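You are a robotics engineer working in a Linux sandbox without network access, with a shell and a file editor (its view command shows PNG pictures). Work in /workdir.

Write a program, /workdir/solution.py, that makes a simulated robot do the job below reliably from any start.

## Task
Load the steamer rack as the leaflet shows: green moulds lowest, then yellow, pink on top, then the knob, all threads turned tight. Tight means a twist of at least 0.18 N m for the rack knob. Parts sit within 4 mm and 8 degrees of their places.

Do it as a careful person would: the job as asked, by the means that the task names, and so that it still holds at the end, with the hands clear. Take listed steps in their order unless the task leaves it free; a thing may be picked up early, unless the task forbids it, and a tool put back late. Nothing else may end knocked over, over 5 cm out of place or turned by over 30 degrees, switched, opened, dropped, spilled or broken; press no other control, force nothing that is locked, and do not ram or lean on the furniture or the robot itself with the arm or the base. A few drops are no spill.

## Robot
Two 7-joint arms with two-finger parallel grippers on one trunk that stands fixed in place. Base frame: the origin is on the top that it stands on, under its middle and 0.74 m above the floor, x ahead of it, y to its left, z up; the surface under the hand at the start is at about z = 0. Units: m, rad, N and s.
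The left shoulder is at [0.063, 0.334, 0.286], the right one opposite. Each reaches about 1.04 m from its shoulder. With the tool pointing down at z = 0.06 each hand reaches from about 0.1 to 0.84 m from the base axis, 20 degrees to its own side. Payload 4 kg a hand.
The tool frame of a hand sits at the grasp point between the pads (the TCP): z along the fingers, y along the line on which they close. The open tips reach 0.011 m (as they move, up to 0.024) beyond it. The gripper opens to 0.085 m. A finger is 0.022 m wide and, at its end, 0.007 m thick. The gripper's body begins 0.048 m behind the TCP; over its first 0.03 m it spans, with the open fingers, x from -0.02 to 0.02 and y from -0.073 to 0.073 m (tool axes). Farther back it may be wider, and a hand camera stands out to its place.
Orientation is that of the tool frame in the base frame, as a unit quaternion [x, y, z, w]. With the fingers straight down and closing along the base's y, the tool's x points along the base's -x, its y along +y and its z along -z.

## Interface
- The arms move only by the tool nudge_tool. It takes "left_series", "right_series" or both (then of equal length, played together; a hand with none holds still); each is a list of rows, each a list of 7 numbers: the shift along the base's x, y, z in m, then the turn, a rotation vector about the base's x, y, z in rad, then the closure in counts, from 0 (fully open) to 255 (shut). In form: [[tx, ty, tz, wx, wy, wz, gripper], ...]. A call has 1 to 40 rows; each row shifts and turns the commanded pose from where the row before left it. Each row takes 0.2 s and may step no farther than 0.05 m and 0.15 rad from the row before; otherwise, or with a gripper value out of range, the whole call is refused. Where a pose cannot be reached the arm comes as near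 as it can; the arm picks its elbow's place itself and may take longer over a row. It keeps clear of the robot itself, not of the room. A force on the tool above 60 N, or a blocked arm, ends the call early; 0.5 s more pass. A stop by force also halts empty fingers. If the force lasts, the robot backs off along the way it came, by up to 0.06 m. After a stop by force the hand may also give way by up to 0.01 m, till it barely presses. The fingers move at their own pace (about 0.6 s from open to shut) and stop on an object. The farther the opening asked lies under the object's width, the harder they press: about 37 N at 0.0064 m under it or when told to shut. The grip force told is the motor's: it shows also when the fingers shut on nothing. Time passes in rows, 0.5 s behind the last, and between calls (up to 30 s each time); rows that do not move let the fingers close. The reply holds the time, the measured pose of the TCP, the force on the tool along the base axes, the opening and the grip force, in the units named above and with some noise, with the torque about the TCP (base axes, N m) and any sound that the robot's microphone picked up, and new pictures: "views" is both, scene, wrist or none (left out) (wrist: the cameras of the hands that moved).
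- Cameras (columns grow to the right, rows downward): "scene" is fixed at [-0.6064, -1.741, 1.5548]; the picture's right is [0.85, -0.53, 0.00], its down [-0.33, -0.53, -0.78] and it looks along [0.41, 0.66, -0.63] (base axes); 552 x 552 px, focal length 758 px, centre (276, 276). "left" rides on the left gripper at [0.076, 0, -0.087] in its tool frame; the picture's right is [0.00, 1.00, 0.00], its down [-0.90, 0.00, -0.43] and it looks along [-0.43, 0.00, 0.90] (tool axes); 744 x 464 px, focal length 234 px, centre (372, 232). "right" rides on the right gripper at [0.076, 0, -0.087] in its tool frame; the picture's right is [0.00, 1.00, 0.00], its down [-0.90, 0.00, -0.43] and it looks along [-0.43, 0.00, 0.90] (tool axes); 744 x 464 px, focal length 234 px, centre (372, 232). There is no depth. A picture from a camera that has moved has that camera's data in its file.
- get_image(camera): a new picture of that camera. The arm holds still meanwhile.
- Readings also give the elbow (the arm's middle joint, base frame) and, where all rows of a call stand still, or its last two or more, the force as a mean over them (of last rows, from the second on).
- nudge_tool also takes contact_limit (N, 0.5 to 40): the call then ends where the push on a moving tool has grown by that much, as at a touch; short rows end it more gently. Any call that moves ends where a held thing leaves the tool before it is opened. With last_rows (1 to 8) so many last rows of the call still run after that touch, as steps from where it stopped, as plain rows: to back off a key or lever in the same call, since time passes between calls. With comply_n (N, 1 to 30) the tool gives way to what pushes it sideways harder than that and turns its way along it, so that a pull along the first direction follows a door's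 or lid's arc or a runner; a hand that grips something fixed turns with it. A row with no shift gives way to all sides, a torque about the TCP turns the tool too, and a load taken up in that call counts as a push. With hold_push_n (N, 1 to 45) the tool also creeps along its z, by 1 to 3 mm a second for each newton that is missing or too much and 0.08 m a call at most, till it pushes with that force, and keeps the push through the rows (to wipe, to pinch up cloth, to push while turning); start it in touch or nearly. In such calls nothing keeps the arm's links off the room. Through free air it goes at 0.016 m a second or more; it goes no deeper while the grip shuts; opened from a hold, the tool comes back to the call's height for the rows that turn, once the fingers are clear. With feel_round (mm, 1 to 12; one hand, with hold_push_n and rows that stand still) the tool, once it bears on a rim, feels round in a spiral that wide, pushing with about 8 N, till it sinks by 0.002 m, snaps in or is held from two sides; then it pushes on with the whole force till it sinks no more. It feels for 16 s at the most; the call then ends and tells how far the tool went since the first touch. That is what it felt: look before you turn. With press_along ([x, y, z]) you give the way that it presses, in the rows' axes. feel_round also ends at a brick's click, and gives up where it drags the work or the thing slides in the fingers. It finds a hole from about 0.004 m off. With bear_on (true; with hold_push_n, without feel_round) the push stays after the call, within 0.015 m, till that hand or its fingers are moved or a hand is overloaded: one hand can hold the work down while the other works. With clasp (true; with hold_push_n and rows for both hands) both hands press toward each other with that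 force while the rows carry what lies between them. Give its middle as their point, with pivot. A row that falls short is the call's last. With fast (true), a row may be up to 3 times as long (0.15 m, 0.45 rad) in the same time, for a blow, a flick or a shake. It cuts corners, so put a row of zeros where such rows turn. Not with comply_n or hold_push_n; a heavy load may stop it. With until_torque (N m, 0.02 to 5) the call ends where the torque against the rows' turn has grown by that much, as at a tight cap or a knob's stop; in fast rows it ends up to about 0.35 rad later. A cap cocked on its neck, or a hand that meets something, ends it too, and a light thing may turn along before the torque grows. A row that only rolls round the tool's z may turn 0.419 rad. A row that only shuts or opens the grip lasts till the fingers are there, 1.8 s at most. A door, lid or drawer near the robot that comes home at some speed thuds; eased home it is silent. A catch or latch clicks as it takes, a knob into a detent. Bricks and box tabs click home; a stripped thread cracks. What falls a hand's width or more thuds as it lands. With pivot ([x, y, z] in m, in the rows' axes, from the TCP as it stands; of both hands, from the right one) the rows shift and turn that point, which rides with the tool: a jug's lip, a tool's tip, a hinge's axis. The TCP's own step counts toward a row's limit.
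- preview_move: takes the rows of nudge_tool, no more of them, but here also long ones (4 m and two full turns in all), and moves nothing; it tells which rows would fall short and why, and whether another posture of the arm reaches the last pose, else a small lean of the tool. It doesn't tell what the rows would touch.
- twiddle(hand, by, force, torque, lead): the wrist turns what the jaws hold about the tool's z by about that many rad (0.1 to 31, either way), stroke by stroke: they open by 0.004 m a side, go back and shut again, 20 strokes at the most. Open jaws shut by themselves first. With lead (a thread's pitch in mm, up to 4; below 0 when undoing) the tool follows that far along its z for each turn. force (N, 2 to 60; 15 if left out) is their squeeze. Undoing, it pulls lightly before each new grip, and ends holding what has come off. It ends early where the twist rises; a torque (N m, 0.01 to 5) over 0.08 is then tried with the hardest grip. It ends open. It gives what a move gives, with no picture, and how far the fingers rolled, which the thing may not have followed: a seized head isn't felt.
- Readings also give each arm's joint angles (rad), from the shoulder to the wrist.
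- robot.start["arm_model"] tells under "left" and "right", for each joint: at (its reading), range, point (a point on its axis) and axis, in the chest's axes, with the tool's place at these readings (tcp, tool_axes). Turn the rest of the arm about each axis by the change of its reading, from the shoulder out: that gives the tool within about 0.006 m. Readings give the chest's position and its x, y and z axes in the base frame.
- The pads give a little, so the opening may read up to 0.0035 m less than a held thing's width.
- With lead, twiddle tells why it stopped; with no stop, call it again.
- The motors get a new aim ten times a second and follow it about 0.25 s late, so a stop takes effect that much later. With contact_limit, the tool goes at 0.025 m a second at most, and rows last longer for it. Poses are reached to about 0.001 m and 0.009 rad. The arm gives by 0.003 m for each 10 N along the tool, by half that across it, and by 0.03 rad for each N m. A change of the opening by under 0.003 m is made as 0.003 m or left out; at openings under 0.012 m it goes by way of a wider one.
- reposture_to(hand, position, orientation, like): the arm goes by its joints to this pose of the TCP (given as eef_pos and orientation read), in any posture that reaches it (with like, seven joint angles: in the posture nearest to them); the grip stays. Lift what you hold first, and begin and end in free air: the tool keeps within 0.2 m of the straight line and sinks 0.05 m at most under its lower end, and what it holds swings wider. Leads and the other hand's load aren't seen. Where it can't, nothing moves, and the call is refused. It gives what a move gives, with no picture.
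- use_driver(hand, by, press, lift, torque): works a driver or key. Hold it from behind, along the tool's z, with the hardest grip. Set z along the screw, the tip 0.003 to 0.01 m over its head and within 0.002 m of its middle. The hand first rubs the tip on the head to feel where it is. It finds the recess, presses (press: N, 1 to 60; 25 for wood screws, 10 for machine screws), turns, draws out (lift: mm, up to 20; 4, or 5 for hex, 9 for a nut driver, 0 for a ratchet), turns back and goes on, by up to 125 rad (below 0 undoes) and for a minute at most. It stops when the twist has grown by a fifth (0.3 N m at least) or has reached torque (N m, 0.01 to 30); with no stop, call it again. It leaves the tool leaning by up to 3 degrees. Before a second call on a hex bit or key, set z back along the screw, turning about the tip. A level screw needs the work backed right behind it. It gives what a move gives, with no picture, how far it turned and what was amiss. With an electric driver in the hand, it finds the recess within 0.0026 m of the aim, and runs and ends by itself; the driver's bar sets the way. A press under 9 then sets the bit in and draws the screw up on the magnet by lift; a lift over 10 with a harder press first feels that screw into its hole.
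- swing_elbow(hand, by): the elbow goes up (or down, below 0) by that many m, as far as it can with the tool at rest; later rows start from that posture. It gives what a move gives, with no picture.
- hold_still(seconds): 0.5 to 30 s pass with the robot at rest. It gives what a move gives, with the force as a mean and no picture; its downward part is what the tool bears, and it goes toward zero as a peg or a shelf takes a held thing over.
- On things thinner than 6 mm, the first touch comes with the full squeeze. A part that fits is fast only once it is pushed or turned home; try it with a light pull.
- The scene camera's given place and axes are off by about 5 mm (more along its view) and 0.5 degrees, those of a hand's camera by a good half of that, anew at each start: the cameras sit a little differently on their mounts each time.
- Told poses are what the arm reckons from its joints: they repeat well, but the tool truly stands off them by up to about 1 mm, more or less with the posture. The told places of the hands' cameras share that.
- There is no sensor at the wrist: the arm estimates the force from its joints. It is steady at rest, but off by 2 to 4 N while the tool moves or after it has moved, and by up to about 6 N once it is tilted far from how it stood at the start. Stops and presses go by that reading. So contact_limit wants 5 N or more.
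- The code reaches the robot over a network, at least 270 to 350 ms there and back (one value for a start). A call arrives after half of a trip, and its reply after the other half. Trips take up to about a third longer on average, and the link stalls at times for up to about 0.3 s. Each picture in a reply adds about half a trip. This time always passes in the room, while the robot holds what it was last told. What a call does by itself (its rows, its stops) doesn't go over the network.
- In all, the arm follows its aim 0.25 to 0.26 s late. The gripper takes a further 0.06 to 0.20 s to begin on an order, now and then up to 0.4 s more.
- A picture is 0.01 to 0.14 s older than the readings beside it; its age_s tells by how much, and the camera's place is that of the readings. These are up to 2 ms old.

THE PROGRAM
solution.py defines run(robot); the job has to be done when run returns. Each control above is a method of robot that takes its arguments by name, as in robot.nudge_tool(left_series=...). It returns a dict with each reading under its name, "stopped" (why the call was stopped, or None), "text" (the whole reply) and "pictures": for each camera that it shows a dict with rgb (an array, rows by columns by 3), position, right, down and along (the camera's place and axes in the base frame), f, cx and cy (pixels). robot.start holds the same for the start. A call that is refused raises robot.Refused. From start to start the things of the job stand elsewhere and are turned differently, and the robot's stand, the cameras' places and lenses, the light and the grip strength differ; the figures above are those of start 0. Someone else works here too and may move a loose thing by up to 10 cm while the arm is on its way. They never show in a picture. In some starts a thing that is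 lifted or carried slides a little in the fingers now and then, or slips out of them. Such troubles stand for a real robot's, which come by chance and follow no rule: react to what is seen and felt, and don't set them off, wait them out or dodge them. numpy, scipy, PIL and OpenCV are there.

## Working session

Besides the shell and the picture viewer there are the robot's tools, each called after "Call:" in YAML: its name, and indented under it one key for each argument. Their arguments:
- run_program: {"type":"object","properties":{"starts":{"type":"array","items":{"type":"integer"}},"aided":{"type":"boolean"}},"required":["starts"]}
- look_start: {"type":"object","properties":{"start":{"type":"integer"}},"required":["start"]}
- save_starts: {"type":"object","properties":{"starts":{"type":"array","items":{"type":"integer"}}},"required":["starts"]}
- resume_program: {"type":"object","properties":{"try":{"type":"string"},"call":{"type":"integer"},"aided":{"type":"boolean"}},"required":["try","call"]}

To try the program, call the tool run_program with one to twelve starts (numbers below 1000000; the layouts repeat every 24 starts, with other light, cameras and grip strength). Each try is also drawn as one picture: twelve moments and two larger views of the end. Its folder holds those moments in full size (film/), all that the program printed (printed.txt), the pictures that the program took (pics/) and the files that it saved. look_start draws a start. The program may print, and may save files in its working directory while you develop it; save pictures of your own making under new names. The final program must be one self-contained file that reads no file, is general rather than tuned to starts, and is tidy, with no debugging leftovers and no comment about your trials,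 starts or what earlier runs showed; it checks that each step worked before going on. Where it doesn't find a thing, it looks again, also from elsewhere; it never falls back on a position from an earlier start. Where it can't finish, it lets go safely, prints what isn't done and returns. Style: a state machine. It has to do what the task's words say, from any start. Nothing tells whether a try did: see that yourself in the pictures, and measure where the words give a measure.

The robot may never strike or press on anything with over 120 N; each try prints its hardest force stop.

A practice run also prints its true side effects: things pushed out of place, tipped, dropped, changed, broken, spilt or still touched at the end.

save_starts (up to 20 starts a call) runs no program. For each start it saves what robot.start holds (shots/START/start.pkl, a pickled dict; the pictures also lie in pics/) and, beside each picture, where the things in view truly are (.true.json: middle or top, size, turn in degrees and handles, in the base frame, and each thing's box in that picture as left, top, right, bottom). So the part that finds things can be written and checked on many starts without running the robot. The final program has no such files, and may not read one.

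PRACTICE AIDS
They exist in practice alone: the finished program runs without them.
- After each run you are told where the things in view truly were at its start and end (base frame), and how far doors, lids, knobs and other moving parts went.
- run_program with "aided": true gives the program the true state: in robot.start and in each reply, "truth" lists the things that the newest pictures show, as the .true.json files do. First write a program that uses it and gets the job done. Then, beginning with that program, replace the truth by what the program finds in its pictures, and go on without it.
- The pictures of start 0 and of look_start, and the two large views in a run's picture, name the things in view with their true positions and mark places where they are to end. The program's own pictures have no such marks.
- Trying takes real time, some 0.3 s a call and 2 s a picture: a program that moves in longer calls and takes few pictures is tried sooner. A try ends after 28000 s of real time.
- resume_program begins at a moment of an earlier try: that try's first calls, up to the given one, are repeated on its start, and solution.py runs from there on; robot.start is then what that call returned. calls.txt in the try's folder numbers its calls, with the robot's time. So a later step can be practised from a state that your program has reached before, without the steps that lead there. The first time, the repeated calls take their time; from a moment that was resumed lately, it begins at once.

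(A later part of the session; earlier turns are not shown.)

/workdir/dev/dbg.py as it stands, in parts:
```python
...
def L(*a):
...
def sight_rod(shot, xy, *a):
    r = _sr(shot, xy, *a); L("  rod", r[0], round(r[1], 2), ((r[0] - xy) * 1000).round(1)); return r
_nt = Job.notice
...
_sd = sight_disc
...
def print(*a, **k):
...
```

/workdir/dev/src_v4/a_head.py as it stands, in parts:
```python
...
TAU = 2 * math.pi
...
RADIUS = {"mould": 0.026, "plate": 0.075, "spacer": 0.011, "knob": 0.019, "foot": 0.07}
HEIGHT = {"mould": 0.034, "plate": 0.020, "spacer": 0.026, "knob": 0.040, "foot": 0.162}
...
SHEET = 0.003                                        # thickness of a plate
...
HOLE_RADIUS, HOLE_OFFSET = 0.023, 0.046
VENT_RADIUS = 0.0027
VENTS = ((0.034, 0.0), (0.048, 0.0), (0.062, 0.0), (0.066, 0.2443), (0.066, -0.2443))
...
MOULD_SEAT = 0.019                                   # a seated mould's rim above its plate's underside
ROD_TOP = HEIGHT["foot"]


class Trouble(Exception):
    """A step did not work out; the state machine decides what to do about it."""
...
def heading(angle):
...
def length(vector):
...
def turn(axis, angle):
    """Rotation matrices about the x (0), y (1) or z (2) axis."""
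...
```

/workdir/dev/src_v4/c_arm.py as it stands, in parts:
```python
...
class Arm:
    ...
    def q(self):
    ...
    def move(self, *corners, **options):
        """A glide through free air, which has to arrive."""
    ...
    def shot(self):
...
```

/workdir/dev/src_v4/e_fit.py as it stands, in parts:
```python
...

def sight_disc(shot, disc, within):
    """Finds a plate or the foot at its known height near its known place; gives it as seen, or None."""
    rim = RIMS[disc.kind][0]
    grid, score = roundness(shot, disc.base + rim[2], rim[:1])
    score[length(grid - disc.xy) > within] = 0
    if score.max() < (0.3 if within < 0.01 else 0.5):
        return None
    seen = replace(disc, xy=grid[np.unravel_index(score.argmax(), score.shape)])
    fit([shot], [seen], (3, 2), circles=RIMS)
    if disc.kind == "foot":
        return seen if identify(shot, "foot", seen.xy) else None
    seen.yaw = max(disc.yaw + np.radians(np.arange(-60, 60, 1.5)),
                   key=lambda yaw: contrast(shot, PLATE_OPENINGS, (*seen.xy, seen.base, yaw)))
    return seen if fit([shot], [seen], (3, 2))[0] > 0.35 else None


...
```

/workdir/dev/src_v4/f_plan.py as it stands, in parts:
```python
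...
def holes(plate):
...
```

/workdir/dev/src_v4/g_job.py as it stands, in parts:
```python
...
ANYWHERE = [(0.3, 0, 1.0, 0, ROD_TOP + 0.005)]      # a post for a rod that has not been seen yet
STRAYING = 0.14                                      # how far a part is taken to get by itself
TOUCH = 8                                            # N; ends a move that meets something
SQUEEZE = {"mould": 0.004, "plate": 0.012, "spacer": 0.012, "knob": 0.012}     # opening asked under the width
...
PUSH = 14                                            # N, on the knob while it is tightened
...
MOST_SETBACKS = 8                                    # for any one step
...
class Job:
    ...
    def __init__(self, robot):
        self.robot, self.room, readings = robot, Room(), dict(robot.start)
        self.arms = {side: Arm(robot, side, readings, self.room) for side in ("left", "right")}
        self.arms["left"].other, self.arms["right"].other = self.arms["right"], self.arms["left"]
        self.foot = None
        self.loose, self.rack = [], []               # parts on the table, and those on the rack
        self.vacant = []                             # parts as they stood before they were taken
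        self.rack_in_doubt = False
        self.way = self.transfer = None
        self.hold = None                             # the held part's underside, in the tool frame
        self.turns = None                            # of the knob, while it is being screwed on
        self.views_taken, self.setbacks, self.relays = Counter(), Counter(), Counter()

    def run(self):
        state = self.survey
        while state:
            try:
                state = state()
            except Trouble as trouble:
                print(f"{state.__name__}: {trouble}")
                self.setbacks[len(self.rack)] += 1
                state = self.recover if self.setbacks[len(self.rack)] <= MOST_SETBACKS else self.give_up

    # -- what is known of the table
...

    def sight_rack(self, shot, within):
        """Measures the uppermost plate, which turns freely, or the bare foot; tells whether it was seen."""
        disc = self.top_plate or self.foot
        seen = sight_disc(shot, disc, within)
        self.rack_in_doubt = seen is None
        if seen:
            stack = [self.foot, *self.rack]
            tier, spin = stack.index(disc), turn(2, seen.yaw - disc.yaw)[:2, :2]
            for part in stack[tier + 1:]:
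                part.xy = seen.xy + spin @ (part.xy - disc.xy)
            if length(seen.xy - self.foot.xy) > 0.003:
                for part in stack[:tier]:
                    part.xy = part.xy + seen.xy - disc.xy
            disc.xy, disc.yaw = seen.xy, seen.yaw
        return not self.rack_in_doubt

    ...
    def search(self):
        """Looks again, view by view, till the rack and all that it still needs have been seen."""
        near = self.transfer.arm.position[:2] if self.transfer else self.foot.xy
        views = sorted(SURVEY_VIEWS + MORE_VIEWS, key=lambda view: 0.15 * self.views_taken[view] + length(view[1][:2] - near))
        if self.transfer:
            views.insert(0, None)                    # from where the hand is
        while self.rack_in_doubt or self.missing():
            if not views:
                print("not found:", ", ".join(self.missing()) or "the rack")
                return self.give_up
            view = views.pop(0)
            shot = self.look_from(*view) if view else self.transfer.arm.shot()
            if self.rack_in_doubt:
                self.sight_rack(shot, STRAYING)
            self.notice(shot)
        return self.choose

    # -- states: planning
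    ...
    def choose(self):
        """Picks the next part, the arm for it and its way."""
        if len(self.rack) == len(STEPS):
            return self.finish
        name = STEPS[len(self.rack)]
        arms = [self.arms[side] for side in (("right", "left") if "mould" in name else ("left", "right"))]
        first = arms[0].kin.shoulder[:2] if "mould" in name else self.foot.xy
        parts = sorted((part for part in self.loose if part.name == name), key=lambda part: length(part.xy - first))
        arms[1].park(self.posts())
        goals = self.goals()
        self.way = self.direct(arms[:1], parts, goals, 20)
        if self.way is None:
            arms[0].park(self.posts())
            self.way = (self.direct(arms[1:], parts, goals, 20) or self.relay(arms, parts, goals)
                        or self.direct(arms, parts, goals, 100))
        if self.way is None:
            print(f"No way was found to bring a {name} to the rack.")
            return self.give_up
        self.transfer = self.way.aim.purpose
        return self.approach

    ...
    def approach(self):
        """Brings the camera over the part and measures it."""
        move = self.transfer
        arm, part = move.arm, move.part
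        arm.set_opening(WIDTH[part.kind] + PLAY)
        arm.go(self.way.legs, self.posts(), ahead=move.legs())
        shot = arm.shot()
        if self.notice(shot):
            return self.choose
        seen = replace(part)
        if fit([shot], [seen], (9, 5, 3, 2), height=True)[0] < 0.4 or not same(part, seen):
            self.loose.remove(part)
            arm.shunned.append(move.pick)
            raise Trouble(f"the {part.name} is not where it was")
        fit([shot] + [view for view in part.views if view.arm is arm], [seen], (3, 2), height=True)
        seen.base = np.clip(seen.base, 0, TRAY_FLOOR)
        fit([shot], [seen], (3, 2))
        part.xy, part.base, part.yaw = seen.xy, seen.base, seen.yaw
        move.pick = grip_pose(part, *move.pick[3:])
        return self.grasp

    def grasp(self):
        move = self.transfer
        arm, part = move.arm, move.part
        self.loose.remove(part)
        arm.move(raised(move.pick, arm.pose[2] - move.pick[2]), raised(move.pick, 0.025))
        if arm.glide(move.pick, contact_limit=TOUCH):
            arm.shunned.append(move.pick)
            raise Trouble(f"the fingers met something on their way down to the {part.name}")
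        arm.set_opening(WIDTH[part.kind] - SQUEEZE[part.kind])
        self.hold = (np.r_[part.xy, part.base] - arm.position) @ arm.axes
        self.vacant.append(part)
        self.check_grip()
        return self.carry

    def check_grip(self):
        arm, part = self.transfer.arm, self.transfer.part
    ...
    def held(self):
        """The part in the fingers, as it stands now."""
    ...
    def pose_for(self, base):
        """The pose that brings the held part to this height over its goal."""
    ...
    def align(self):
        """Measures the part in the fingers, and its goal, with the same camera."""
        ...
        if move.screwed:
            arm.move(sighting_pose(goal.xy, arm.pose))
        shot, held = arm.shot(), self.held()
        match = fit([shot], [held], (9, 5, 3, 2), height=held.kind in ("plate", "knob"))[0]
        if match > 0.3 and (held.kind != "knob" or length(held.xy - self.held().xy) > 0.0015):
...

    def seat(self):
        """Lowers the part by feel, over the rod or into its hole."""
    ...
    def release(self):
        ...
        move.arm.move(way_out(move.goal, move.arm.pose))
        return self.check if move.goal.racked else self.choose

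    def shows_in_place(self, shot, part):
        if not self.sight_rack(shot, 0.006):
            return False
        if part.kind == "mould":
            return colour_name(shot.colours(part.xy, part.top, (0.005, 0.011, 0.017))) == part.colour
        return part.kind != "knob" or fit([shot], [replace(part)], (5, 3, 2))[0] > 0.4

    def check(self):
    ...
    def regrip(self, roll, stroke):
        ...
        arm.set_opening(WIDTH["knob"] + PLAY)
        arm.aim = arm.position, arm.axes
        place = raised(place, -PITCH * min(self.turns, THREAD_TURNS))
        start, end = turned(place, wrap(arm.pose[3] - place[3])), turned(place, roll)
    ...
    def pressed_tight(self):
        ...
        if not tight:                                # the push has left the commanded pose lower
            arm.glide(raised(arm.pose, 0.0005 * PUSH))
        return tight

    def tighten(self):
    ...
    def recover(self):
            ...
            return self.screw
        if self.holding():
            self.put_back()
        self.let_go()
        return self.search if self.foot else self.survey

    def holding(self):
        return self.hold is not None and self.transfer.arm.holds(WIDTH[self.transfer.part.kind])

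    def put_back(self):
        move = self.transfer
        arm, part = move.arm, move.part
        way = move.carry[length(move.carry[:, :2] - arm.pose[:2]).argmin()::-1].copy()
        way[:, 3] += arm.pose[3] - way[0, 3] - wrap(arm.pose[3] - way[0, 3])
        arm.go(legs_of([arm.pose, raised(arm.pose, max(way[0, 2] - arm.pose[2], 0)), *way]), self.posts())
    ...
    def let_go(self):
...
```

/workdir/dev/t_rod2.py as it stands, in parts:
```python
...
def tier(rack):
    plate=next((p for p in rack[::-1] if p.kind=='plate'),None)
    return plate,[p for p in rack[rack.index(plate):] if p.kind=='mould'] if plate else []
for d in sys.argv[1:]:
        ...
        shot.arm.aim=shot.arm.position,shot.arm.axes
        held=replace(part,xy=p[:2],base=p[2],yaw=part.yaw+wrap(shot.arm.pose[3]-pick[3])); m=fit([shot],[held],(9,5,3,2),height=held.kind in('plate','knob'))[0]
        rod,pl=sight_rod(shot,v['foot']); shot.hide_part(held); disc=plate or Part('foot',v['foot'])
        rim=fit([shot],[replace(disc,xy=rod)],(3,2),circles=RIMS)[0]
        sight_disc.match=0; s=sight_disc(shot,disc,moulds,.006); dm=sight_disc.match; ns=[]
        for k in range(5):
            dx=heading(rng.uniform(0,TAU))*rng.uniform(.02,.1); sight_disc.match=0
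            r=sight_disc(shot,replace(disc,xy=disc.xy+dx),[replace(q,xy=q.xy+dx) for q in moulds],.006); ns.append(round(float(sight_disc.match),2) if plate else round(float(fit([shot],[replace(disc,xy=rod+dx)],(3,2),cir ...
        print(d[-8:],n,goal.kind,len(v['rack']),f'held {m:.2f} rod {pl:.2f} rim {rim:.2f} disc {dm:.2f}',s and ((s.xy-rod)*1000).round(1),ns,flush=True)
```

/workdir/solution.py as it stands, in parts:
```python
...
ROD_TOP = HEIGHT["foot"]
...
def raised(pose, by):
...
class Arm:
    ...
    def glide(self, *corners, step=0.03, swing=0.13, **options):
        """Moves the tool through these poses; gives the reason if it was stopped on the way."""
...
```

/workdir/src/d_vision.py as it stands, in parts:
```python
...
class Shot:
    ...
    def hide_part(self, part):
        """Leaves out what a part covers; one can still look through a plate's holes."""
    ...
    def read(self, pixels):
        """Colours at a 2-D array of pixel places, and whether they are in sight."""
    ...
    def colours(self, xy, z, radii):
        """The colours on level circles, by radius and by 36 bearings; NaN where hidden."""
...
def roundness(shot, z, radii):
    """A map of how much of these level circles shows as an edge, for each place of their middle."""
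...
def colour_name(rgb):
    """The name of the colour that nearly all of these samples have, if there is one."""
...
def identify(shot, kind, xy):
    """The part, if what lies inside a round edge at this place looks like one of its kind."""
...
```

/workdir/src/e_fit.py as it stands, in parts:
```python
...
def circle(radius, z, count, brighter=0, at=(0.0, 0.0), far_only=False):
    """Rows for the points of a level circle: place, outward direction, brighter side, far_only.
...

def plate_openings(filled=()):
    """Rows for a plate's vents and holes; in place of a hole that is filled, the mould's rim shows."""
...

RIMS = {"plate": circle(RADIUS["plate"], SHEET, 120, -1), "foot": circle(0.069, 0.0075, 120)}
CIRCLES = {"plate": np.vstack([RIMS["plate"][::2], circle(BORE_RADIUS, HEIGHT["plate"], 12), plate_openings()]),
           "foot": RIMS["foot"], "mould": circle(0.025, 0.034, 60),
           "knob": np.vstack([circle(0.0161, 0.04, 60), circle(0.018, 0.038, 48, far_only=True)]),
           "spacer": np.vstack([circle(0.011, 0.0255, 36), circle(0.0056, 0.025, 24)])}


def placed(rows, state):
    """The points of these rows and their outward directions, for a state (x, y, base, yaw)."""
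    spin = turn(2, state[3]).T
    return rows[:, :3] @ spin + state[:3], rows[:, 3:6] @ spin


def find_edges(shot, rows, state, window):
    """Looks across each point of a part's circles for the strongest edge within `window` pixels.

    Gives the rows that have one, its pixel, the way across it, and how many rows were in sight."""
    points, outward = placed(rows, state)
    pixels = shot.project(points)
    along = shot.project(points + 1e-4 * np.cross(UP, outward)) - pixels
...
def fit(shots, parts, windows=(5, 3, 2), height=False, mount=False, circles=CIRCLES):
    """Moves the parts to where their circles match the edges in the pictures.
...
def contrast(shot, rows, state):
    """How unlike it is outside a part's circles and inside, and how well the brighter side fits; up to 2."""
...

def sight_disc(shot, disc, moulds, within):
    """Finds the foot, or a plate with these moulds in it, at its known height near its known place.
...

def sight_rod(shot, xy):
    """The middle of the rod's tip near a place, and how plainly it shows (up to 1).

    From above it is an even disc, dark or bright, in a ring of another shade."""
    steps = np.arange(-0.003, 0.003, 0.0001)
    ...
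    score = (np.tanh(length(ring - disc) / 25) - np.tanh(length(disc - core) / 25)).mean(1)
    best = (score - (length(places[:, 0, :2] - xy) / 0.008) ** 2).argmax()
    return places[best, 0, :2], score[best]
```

```bash
cd /workdir; python3 - <<'E'
s=open('src/e_fit.py').read()
old=s[s.index("def plate_openings("):s.index("def placed(rows")]
new='''RIMS = {"plate": circle(RADIUS["plate"], SHEET, 120, -1), "foot": circle(0.069, 0.0075, 120)}


def plate_circles(filled=()):
    """Rows for a plate's rim, vents and holes; in place of a hole that is filled, the mould's rim shows."""
    rows = [RIMS["plate"][::2]]
    for number, angle in enumerate(np.arange(3) * TAU / 3):
        hole = HOLE_OFFSET * heading(angle)
        rows.append(circle(0.025, MOULD_SEAT, 24, 0, hole) if number in filled else circle(HOLE_RADIUS, SHEET, 24, 1, hole))
        rows += [circle(VENT_RADIUS, SHEET, 6, 1, out * heading(angle + TAU / 6 + by)) for out, by in VENTS]
    return np.vstack(rows)


CIRCLES = {"plate": plate_circles(), "foot": RIMS["foot"], "mould": circle(0.025, 0.034, 60),
           "knob": np.vstack([circle(0.0161, 0.04, 60), circle(0.018, 0.038, 48, far_only=True)]),
           "spacer": np.vstack([circle(0.011, 0.0255, 36), circle(0.0056, 0.025, 24)])}


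'''
s=s.replace(old,new)
old=s[s.index("def sight_disc("):s.index("def sight_rod(")]
new='''def measure(shot, part, height=False, moulds=(), spin=TAU / 6):
    """Moves a part to where it is seen, close to its known place, and gives how well it matches there.

    A plate may hold some moulds, and may have turned by as much as `spin`."""
    if part.kind != "plate":
        return fit([shot], [part], (9, 5, 3, 2), height)[0]
    rows = plate_circles([length(holes(part) - mould.xy).argmin() for mould in moulds])
    return turned_to_match(shot, part, rows, spin, height)


def turned_to_match(shot, plate, rows, spin, height):
    fit([shot], [plate], (7, 5, 3, 2), height, circles=RIMS)
    plate.yaw += max(np.arange(-spin, spin, 0.025),
                     key=lambda by: contrast(shot, rows, (*plate.xy, plate.base, plate.yaw + by)) - 0.02 * abs(by))
    return fit([shot], [plate], (3, 2), height, circles={"plate": rows})[0]


'''
new='''def measure(shot, part, height=False, filled=(), spin=TAU / 6):
    """Moves a part to where it is seen, close to its known place, and gives how well it matches there.

    A plate may have some of its holes filled, and may have turned by as much as `spin`."""
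    if part.kind != "plate":
        return fit([shot], [part], (9, 5, 3, 2), height)[0]
    rows = plate_circles(filled)
    fit([shot], [part], (7, 5, 3, 2), height, circles=RIMS)
    part.yaw += max(np.arange(-spin, spin, 0.025),
                    key=lambda by: contrast(shot, rows, (*part.xy, part.base, part.yaw + by)) - 0.02 * abs(by))
    return fit([shot], [part], (3, 2), height, circles={"plate": rows})[0]


def sight_disc(shot, disc, filled, astray):
    """The foot, or a plate with these holes filled, as it is seen at its known height; or None.

    Unless it may have gone astray, it is sought only close to its known place."""
    rim, seen = RIMS[disc.kind][0], replace(disc)
    if astray:
        grid, score = roundness(shot, disc.base + rim[2], rim[:1])
        score[length(grid - disc.xy) > STRAYING] = 0
        seen.xy = grid[np.unravel_index(score.argmax(), score.shape)]
    match = measure(shot, seen, filled=filled, spin=math.pi if astray else TAU / 6)
    sight_disc.match = match
    return seen if match > 0.38 and (disc.kind == "plate" or identify(shot, "foot", seen.xy)) else None


'''
s=s.replace(old,new)
open('src/e_fit.py','w').write(s)
for f in ('dev/t_disc.py','dev/t_rod2.py'):
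    s=open(f).read()
    s=s.replace("return plate,[p for p in rack[rack.index(plate):] if p.kind=='mould'] if plate else []","return plate,[length(holes(plate)-p.xy).argmin() for p in rack[rack.index(plate):] if p.kind=='mould'] if plate else []")
    s=s.replace("[replace(q,xy=q.xy+dx) for q in moulds]","moulds").replace("moulds,.006)","moulds,False)").replace("moulds,.14)","moulds,True)")
    s=s.replace("m=fit([shot],[held],(9,5,3,2),height=held.kind in('plate','knob'))[0]","m=measure(shot,held,held.kind in('plate','knob'))")
    s=s.replace(" if plate else round(float(fit([shot],[replace(disc,xy=rod+dx)],(3,2),circles=RIMS)[0]),2))",")")
    open(f,'w').write(s)
E
export OMP_NUM_THREADS=1; python3 dev/t_rod2.py runs/019_start{0,2,7,12} 2>&1 | cut -c1-170; python3 dev/t_disc.py runs/019_start{2,12} 2>&1 | cut -c1-150 | awk '$6<0.7 || /None/ || /^pos/'
```

```text
9_start0 8 plate 0 held 0.85 rod 0.45 rim 0.46 disc 0.58 [-0.  -1.4] [0.0, 0.0, 0.0, 0.0, 0.0]
9_start0 12 plate 0 held 0.85 rod 0.32 rim 0.64 disc 0.72 [-0.9 -2.3] [0.73, 0.08, 0.0, 0.0, 0.0]
9_start0 24 spacer 4 held 0.50 rod 0.64 rim 0.84 disc 0.77 [0.4 0. ] [0.31, 0.13, 0.11, 0.1, 0.09]
9_start0 27 plate 5 held 0.82 rod 0.38 rim 0.64 disc 0.67 [0.6 1.1] [0.15, 0.18, 0.23, 0.11, 0.16]
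9_start0 42 spacer 9 held 0.61 rod 0.79 rim 0.79 disc 0.75 [-0.7 -1.4] [0.13, 0.12, 0.31, 0.12, 0.08]
9_start0 45 plate 10 held 0.85 rod 0.47 rim 0.50 disc 0.67 [ 0.4 -0.8] [0.0, 0.0, 0.16, 0.29, 0.29]
9_start0 57 knob 14 held 0.04 rod 0.89 rim 0.71 disc 0.63 [ 0.  -0.6] [0.09, 0.06, 0.1, 0.11, 0.11]
9_start2 8 plate 0 held 0.93 rod 0.47 rim 0.89 disc 0.96 [0.  0.1] [0.11, 0.0, 0.0, 0.21, 0.23]
9_start2 25 spacer 4 held 0.52 rod 0.39 rim 0.76 disc 0.83 [0.4 0.8] [0.21, 0.12, 0.15, 0.18, 0.13]
9_start2 28 plate 5 held 0.88 rod 0.79 rim 0.75 disc 0.86 [0.7 0.2] [0.18, 0.08, 0.17, 0.08, 0.38]
9_start2 40 spacer 9 held 0.74 rod 0.78 rim 0.86 disc 0.81 [-1.  -0.5] [0.15, 0.16, 0.12, 0.16, 0.22]
9_start2 43 plate 10 held 0.93 rod 0.72 rim 0.80 disc 0.66 [-0.5 -1.6] [0.68, 0.25, 0.18, 0.62, 0.3]
9_start2 64 knob 14 held 0.87 rod 0.95 rim 0.83 disc 0.83 [-0.4 -0.2] [0.09, 0.12, 0.12, 0.16, 0.13]
9_start7 8 plate 0 held 0.87 rod 0.91 rim 0.58 disc 0.54 [0.1 0.4] [0.33, 0.08, 0.0, 0.12, 0.0]
9_start7 20 spacer 4 held 0.54 rod 0.71 rim 0.90 disc 0.88 [ 0.7 -0.1] [0.21, 0.17, 0.23, 0.11, 0.14]
9_start7 23 plate 5 held 0.88 rod 0.92 rim 0.57 disc 0.75 [ 0.3 -0. ] [0.09, 0.12, 0.12, 0.42, 0.77]
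9_start7 35 spacer 9 held 0.63 rod 0.81 rim 0.88 disc 0.89 [ 0.7 -0.6] [0.16, 0.27, 0.18, 0.16, 0.14]
9_start7 38 plate 10 held 0.82 rod 0.89 rim 0.65 disc 0.54 [-0.  -0.1] [0.28, 0.17, 0.14, 0.07, 0.08]
9_start7 50 knob 14 held 0.92 rod 0.74 rim 0.81 disc 0.83 [ 0.9 -0.5] [0.2, 0.11, 0.1, 0.13, 0.11]
_start12 8 plate 0 held 0.86 rod 0.47 rim 0.58 disc 0.54 [-0.5  0.7] [0.0, 0.62, 0.0, 0.0, 0.0]
_start12 20 spacer 4 held 0.57 rod 0.68 rim 0.83 disc 0.72 [-0.6 -0. ] [0.19, 0.16, 0.11, 0.12, 0.1]
_start12 23 plate 5 held 0.82 rod 0.47 rim 0.63 disc 0.76 [ 0.6 -0.4] [0.08, 0.12, 0.17, 0.31, 0.19]
_start12 35 spacer 9 held 0.47 rod 0.62 rim 0.79 disc 0.81 [-1.1 -0.2] [0.09, 0.16, 0.08, 0.17, 0.12]
_start12 38 plate 10 held 0.85 rod 0.54 rim 0.61 disc 0.67 [-1.  -1.2] [0.25, 0.04, 0.17, 0.12, 0.04]
_start12 50 knob 14 held 0.61 rod 0.79 rim 0.71 disc 0.71 [-0.7 -0.3] [0.06, 0.09, 0.1, 0.05, 0.19]
_start12 14 align mould 1 0.68 (array([-0. , -0.8]), -0.5) [0.04, 0.07, 0.12, 0.12] wide 0.68 (np.float64(0.0), 0)
_start12 18 check mould 3 0.68 (array([-0.7, -1.3]), 0.0) [0.11, 0.07, 0.08, 0.13] wide 0.71 (np.float64(0.1), 0)
_start12 27 check mould 1 0.64 (array([-1.5, -0.9]), -0.2) [0.09, 0.11, 0.1, 0.1] wide 0.65 (np.float64(0.1), 0)
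_start12 36 check spacer 3 0.68 (array([-1.3, -1.1]), -0.4) [0.12, 0.14, 0.12, 0.12] wide 0.70 (np.float64(0.0), 0)
_start12 48 check mould 3 0.64 (array([-0.5, -0.8]), -0.0) [0.15, 0.11, 0.08, 0.11] wide 0.70 (np.float64(0.1), 0)
pos [0.641 0.678 0.738 0.791] neg [0.115 0.184 0.799 0.833]
```

```bash
cd /workdir; python3 - <<'E'
s=open('src/g_job.py').read()
def rep(a,b):
    global s
    assert s.count(a)==1,a
    s=s.replace(a,b)
rep('''STRAYING = 0.14                                      # how far a part is taken to get by itself
''','')
rep('''            except Trouble as trouble:
                print(f"{state.__name__}: {trouble}")
                self.setbacks[len(self.rack)] += 1
                state = self.recover if self.setbacks[len(self.rack)] <= MOST_SETBACKS else self.give_up
''','''            except Exception as trouble:             # whatever went wrong, the hands are still to end clear
                print(f"{state.__name__}: {trouble}")
                self.setbacks[len(self.rack)] += 1
                if state == self.give_up:
                    return
                state = self.recover if self.setbacks[len(self.rack)] <= MOST_SETBACKS else self.give_up
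''')
rep('''    def sight_rack(self, shot, within):
        """Measures the uppermost plate, which turns freely, or the bare foot; tells whether it was seen."""
        disc = self.top_plate or self.foot
        seen = sight_disc(shot, disc, within)
        self.rack_in_doubt = seen is None
        if seen:
            stack = [self.foot, *self.rack]
            tier, spin = stack.index(disc), turn(2, seen.yaw - disc.yaw)[:2, :2]
''','''    def sight_rack(self, shot, astray=False):
        """Measures the uppermost plate, which turns freely, or the bare foot; tells whether it was seen."""
        disc, stack = self.top_plate or self.foot, [self.foot, *self.rack]
        tier = stack.index(disc)
        filled = [length(holes(disc) - part.xy).argmin() for part in stack[tier:] if part.kind == "mould"]
        seen = sight_disc(shot, disc, filled, astray)
        self.rack_in_doubt = seen is None
        if seen:
            spin = turn(2, seen.yaw - disc.yaw)[:2, :2]
''')
rep('''        if self.transfer:
            views.insert(0, None)                    # from where the hand is
''','''        if self.rack_in_doubt:
            views.insert(0, (self.transfer.arm.side, (*self.foot.xy, 0.36), 0))
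        if self.transfer:
            views.insert(0, None)                    # from where the hand is
''')
rep("self.sight_rack(shot, STRAYING)","self.sight_rack(shot, astray=True)")
rep('''            print(f"No way was found to bring a {name} to the rack.")
            return self.give_up
''','''            self.loose = [part for part in self.loose if part.name != name]
            raise Trouble(f"no way was found to bring a {name} to the rack")
''')
rep("fit([shot], [seen], (9, 5, 3, 2), height=True)[0] < 0.4","measure(shot, seen, height=True) < 0.4")
old=s[s.index("        shot, held = arm.shot(), self.held()\n"):s.index("    def seat(self):")]
rep(old,'''        shot, held, expected = arm.shot(), self.held(), goal.xy
        match = measure(shot, held, height=held.kind in ("plate", "knob"))
        if match > 0.3 and (held.kind != "knob" or length(held.xy - self.held().xy) > 0.0015):
            self.hold = (np.r_[held.xy, held.base] - arm.position) @ arm.axes
        shot.hide_part(held)
        if goal.racked and not self.sight_rack(shot):
            arm.shunned.append(move.place)
            raise Trouble("the rack is not where it was")
        if move.threaded:
            goal.xy = self.foot.xy = sight_rod(shot, self.foot.xy)
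        elif goal.racked:
            goal.xy = min(holes(self.top_plate), key=lambda hole: length(hole - goal.xy))
        off = length(goal.xy - (expected if move.screwed else held.xy))
        arm.move(self.pose_for(self.held().base))
        self.realignments += 1
        return self.align if off > 0.003 and self.realignments < 3 else self.seat

''')
rep('''        self.check_grip()
        return self.align
''','''        self.check_grip()
        self.realignments = 0
        return self.align
''')
rep('''        self.turns = None                            # of the knob, while it is being screwed on
''','''        self.realignments = 0
        self.turns = None                            # of the knob, while it is being screwed on
''')
rep('''        return self.check if move.goal.racked else self.choose

    def shows_in_place(self, shot, part):
        if not self.sight_rack(shot, 0.006):
            return False
        if part.kind == "mould":
            return colour_name(shot.colours(part.xy, part.top, (0.005, 0.011, 0.017))) == part.colour
        return part.kind != "knob" or fit([shot], [replace(part)], (5, 3, 2))[0] > 0.4
''','''        return self.check if move.goal.racked and not move.screwed else self.choose

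    def shows_in_place(self, shot, part):
        return self.sight_rack(shot) and (part.kind != "mould" or part.colour == colour_name(
            shot.colours(part.xy, part.top, (0.005, 0.011, 0.017))))
''')
open('src/g_job.py','w').write(s)
s=open('src/e_fit.py').read()
rep('''    """The middle of the rod's tip near a place, and how plainly it shows (up to 1).

    From above it is an even disc, dark or bright, in a ring of another shade."""''','''    """The middle of the rod's tip near a place: an even disc, dark or bright, in a ring of another shade."""''')
rep('''    best = (score - (length(places[:, 0, :2] - xy) / 0.008) ** 2).argmax()
    return places[best, 0, :2], score[best]
''','''    return places[(score - (length(places[:, 0, :2] - xy) / 0.008) ** 2).argmax(), 0, :2]
''')
rep("    sight_disc.match = match\n","")
open('src/e_fit.py','w').write(s)
s=open('src/a_head.py').read()
rep('''ROD_TOP = HEIGHT["foot"]
''','''ROD_TOP = HEIGHT["foot"]
STRAYING = 0.14                                      # how far a part is taken to get by itself
''')
open('src/a_head.py','w').write(s)
s=open('dev/dbg.py').read()
rep('''L("  rod", r[0], round(r[1], 2), ((r[0] - xy) * 1000).round(1))''','''L("  rod", r, ((r - xy) * 1000).round(1))''')
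rep('''def sight_disc(shot, disc, within):
    r = _sd(shot, disc, within);''','''def sight_disc(shot, disc, *a):
    r = _sd(shot, disc, *a);''')
open('dev/dbg.py','w').write(s)
E
grep "#[345][0-9] " runs/023_start7/log.txt | cut -c1-200
```

```text
  #30 t730.8 l 1 {} pos [0.4038 0.0009 0.2016] F [-1.6, 1.9, 1.4] M [0.09, -0.25, 0.08] open 0.0374 grip 35.4 q [ 0.73  0.49 -0.05  1.57  0.02  1.09 -0.78] stop None 
  #31 t736.8 l 26 {'until_torque': 0.55} pos [0.4049 0.0014 0.201 ] F [1.8, 3.6, 1.2] M [-0.12, -0.03, 0.21] open 0.0374 grip 35.4 q [ 0.39  0.57 -0.6   1.55  0.34  1.13  1.14] stop None 
  #32 t738.2 l 1 {} pos [0.4045 0.0004 0.201 ] F [0.6, 0.7, 0.0] M [-0.13, 0.06, 0.14] open 0.0533 grip 0.0 q [ 0.39  0.57 -0.6   1.55  0.34  1.13  1.15] stop None 
  #33 t739.3 l 1 {} pos [0.4035 0.0007 0.2012] F [0.1, 0.6, 0.5] M [-0.08, 0.04, 0.15] open 0.0533 grip 0.0 q [ 0.39  0.57 -0.6   1.55  0.34  1.13  1.15] stop None 
  #34 t745.4 l 26 {} pos [0.4032 0.0005 0.2007] F [-1.0, 1.7, 0.3] M [-0.17, -0.1, 0.15] open 0.0533 grip 0.1 q [ 0.73  0.49 -0.05  1.57  0.02  1.07 -0.79] stop None 
  #35 t746.8 l 1 {} pos [0.4033 0.001  0.201 ] F [-1.4, 2.1, 0.2] M [-0.2, -0.23, 0.04] open 0.0374 grip 35.9 q [ 0.73  0.48 -0.05  1.57  0.02  1.08 -0.79] stop None 
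  #36 t752.8 l 26 {'until_torque': 0.55} pos [0.4054 0.0014 0.2002] F [2.4, 4.7, 1.2] M [-0.28, -0.06, 0.06] open 0.0374 grip 35.7 q [ 0.39  0.57 -0.59  1.54  0.34  1.14  1.14] stop None 
  #37 t754.5 l 1 {} pos [0.4054 0.0014 0.2001] F [-0.1, 1.0, 0.6] M [-0.15, -0.11, 0.03] open 0.0533 grip 0.0 q [ 0.39  0.57 -0.59  1.54  0.34  1.14  1.14] stop None 
  #38 t755.5 l 1 {} pos [0.4016 0.     0.2011] F [0.2, 1.7, -0.3] M [-0.21, -0.02, -0.06] open 0.0533 grip 0.0 q [ 0.39  0.56 -0.6   1.56  0.34  1.12  1.14] stop None 
  #39 t761.6 l 26 {} pos [0.4016 0.0001 0.2009] F [-0.8, 1.5, 0.3] M [-0.12, -0.08, -0.18] open 0.0533 grip 0.1 q [ 0.74  0.49 -0.05  1.57  0.03  1.08 -0.8 ] stop None 
  #40 t762.9 l 1 {} pos [0.4016 0.0007 0.2008] F [-0.8, 3.0, 1.2] M [-0.08, -0.01, -0.2] open 0.0374 grip 35.7 q [ 0.74  0.49 -0.05  1.57  0.03  1.08 -0.79] stop None 
  #41 t770.1 l 26 {'until_torque': 0.55} pos [ 0.4031 -0.0023  0.2003] F [3.9, -2.4, 0.4] M [-0.27, 0.07, -0.17] open 0.0374 grip 36.5 q [ 0.39  0.56 -0.6   1.56  0.34  1.12  1.14] stop None 
  #42 t771.8 l 1 {} pos [ 0.4027 -0.0025  0.1998] F [-0.5, 1.5, -0.2] M [-0.39, -0.26, -0.1] open 0.0533 grip 0.0 q [ 0.39  0.56 -0.6   1.56  0.34  1.12  1.13] stop None 
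  #43 t772.9 l 1 {} pos [0.4026 0.0031 0.2001] F [-0.3, 0.5, 0.6] M [-0.21, -0.21, -0.1] open 0.0533 grip 0.0 q [ 0.38  0.56 -0.6   1.56  0.34  1.12  1.15] stop None 
  #44 t778.9 l 26 {} pos [0.402  0.003  0.2002] F [-1.6, -2.3, 0.8] M [-0.01, -0.01, 0.04] open 0.0536 grip 1.1 q [ 0.73  0.48 -0.05  1.58  0.02  1.07 -0.79] stop None 
  #45 t780.2 l 1 {} pos [0.4038 0.0005 0.2028] F [-1.6, -3.7, 3.4] M [-0.38, -0.31, -0.12] open 0.0382 grip 35.8 q [ 0.72  0.48 -0.05  1.58  0.02  1.07 -0.78] stop None 
  #46 t786.2 l 26 {'until_torque': 0.55} pos [0.403  0.0018 0.2023] F [0.1, -4.6, 3.9] M [0.35, 0.19, -0.03] open 0.0382 grip 36.2 q [ 0.38  0.56 -0.6   1.55  0.33  1.14  1.15] stop None 
  #47 t788.0 l 1 {} pos [0.4031 0.0018 0.2022] F [0.6, -0.3, 0.2] M [0.31, 0.01, -0.07] open 0.0536 grip 0.2 q [ 0.38  0.57 -0.6   1.55  0.33  1.14  1.15] stop None 
  #48 t789.1 l 1 {} pos [0.4033 0.0027 0.197 ] F [0.0, -0.7, -0.1] M [0.27, -0.03, -0.05] open 0.0536 grip 0.0 q [ 0.39  0.56 -0.59  1.57  0.34  1.11  1.14] stop None 
  #49 t795.2 l 26 {} pos [0.4034 0.0025 0.1968] F [-1.1, 1.4, 0.0] M [-0.22, -0.16, 0.08] open 0.0536 grip 0.1 q [ 0.74  0.5  -0.04  1.57  0.03  1.09 -0.78] stop None 
  #50 t796.6 l 1 {} pos [0.4034 0.0023 0.197 ] F [-1.2, 1.0, 0.2] M [-0.3, -0.19, 0.08] open 0.0382 grip 35.4 q [ 0.74  0.5  -0.04  1.57  0.03  1.08 -0.78] stop None 
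  #51 t803.4 l 26 {'until_torque': 0.55} pos [0.4035 0.0025 0.1964] F [-1.1, 1.7, 0.8] M [-0.3, -0.39, 0.03] open 0.0382 grip 36.3 q [ 0.39  0.56 -0.59  1.57  0.35  1.1   1.14] stop None 
  #52 t805.6 l 1 {} pos [0.4037 0.0025 0.1968] F [0.0, 1.1, -0.6] M [-0.09, 0.05, 0.04] open 0.0536 grip 0.1 q [ 0.38  0.57 -0.59  1.56  0.34  1.12  1.14] stop None 
  #53 t806.6 l 1 {} pos [0.4032 0.0011 0.1984] F [-1.3, 1.5, 0.1] M [-0.14, -0.12, 0.05] open 0.0536 grip 0.1 q [ 0.39  0.57 -0.59  1.56  0.34  1.12  1.14] stop None 
  #54 t812.7 l 26 {} pos [0.4036 0.0006 0.1985] F [-0.6, 0.4, 0.0] M [-0.05, -0.26, 0.0] open 0.0536 grip 0.1 q [ 0.73  0.5  -0.04  1.57  0.02  1.08 -0.78] stop None 
  #55 t814.1 l 1 {} pos [0.4039 0.0021 0.199 ] F [-0.4, 3.1, 1.5] M [0.07, -0.15, 0.04] open 0.0382 grip 35.8 q [ 0.73  0.5  -0.04  1.57  0.02  1.09 -0.79] stop None 
  #56 t820.2 l 26 {'until_torque': 0.55} pos [0.4033 0.0017 0.1981] F [-1.5, 6.4, 0.7] M [-0.27, -0.07, 0.12] open 0.0382 grip 36.4 q [ 0.39  0.56 -0.59  1.56  0.35  1.12  1.13] stop None 
  #57 t821.8 l 1 {} pos [0.4032 0.0017 0.1981] F [-0.3, 2.2, -0.2] M [-0.24, -0.02, 0.1] open 0.0536 grip 0.0 q [ 0.39  0.56 -0.59  1.56  0.35  1.12  1.13] stop None 
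  #58 t822.9 l 1 {} pos [ 0.4046 -0.0002  0.1985] F [0.1, 2.1, 0.7] M [-0.18, 0.06, 0.15] open 0.0536 grip 0.1 q [ 0.39  0.57 -0.59  1.55  0.34  1.13  1.14] stop None 
  #59 t829.0 l 26 {} pos [ 0.4041 -0.      0.1986] F [0.3, -0.2, 0.6] M [0.05, -0.06, -0.23] open 0.0536 grip 0.1 q [ 0.73  0.49 -0.04  1.57  0.02  1.07 -0.78] stop None 
```

```bash
cd /workdir; python3 - <<'E'
s=open('src/g_job.py').read()
def rep(a,b):
    global s
    assert s.count(a)==1,a
    s=s.replace(a,b)
rep('''        arm.aim = arm.position, arm.axes
        place = raised(''','''        place = raised(''')
rep('''            arm.glide(raised(arm.pose, 0.0005 * PUSH))
''','''            arm.glide(raised(arm.pose, 0.0005 * PUSH))
            arm.aim = arm.position, arm.axes
''')
rep('''        if self.holding():
            self.put_back()
        self.let_go()
        return self.search if self.foot else self.survey
''','''        if self.holding():
            self.put_back()
        elif self.hold is not None and self.fell_home():
            return self.release
        self.let_go()
        return self.search if self.foot else self.survey

    def fell_home(self):
        """Whether a part that has left the fingers must have dropped straight into its place."""
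        move, part = self.transfer, self.held()
        lined_up = length(part.xy - move.goal.xy) < 0.004
        return lined_up and move.goal.racked and (not move.threaded or part.base < ROD_TOP) and not move.screwed
''')
open('src/g_job.py','w').write(s)
E
grep -n "FAIL\|No way" /tmp/a.txt | cut -c1-200; wc -l /tmp/a.txt; cat src/*.py dev/dbg.py > solution.py; python3 -c "import ast;ast.parse(open('solution.py').read())"; python3 -m pyflakes solution.py 2>&1 | head
```

```text
11:No way was found to bring a knob to the rack.
12:5 cpu43 t350 sw13 [p] [s] [k] survey0s pL0.5 mR2.1 mR1.7 mR1.9 sL1.1 pL0.5 mR0.5 mR0.3 mR0.3 sL1.4 pL2.3 mR0.8 mR0.3 mR0.3 FAIL knob no way l[ 0.7  0.4  1.8  2.2 -0.5  1.1  2.6] r[-2.3  0.9 -1.9  2
30 /tmp/a.txt
python3.13: No module named pyflakes
```

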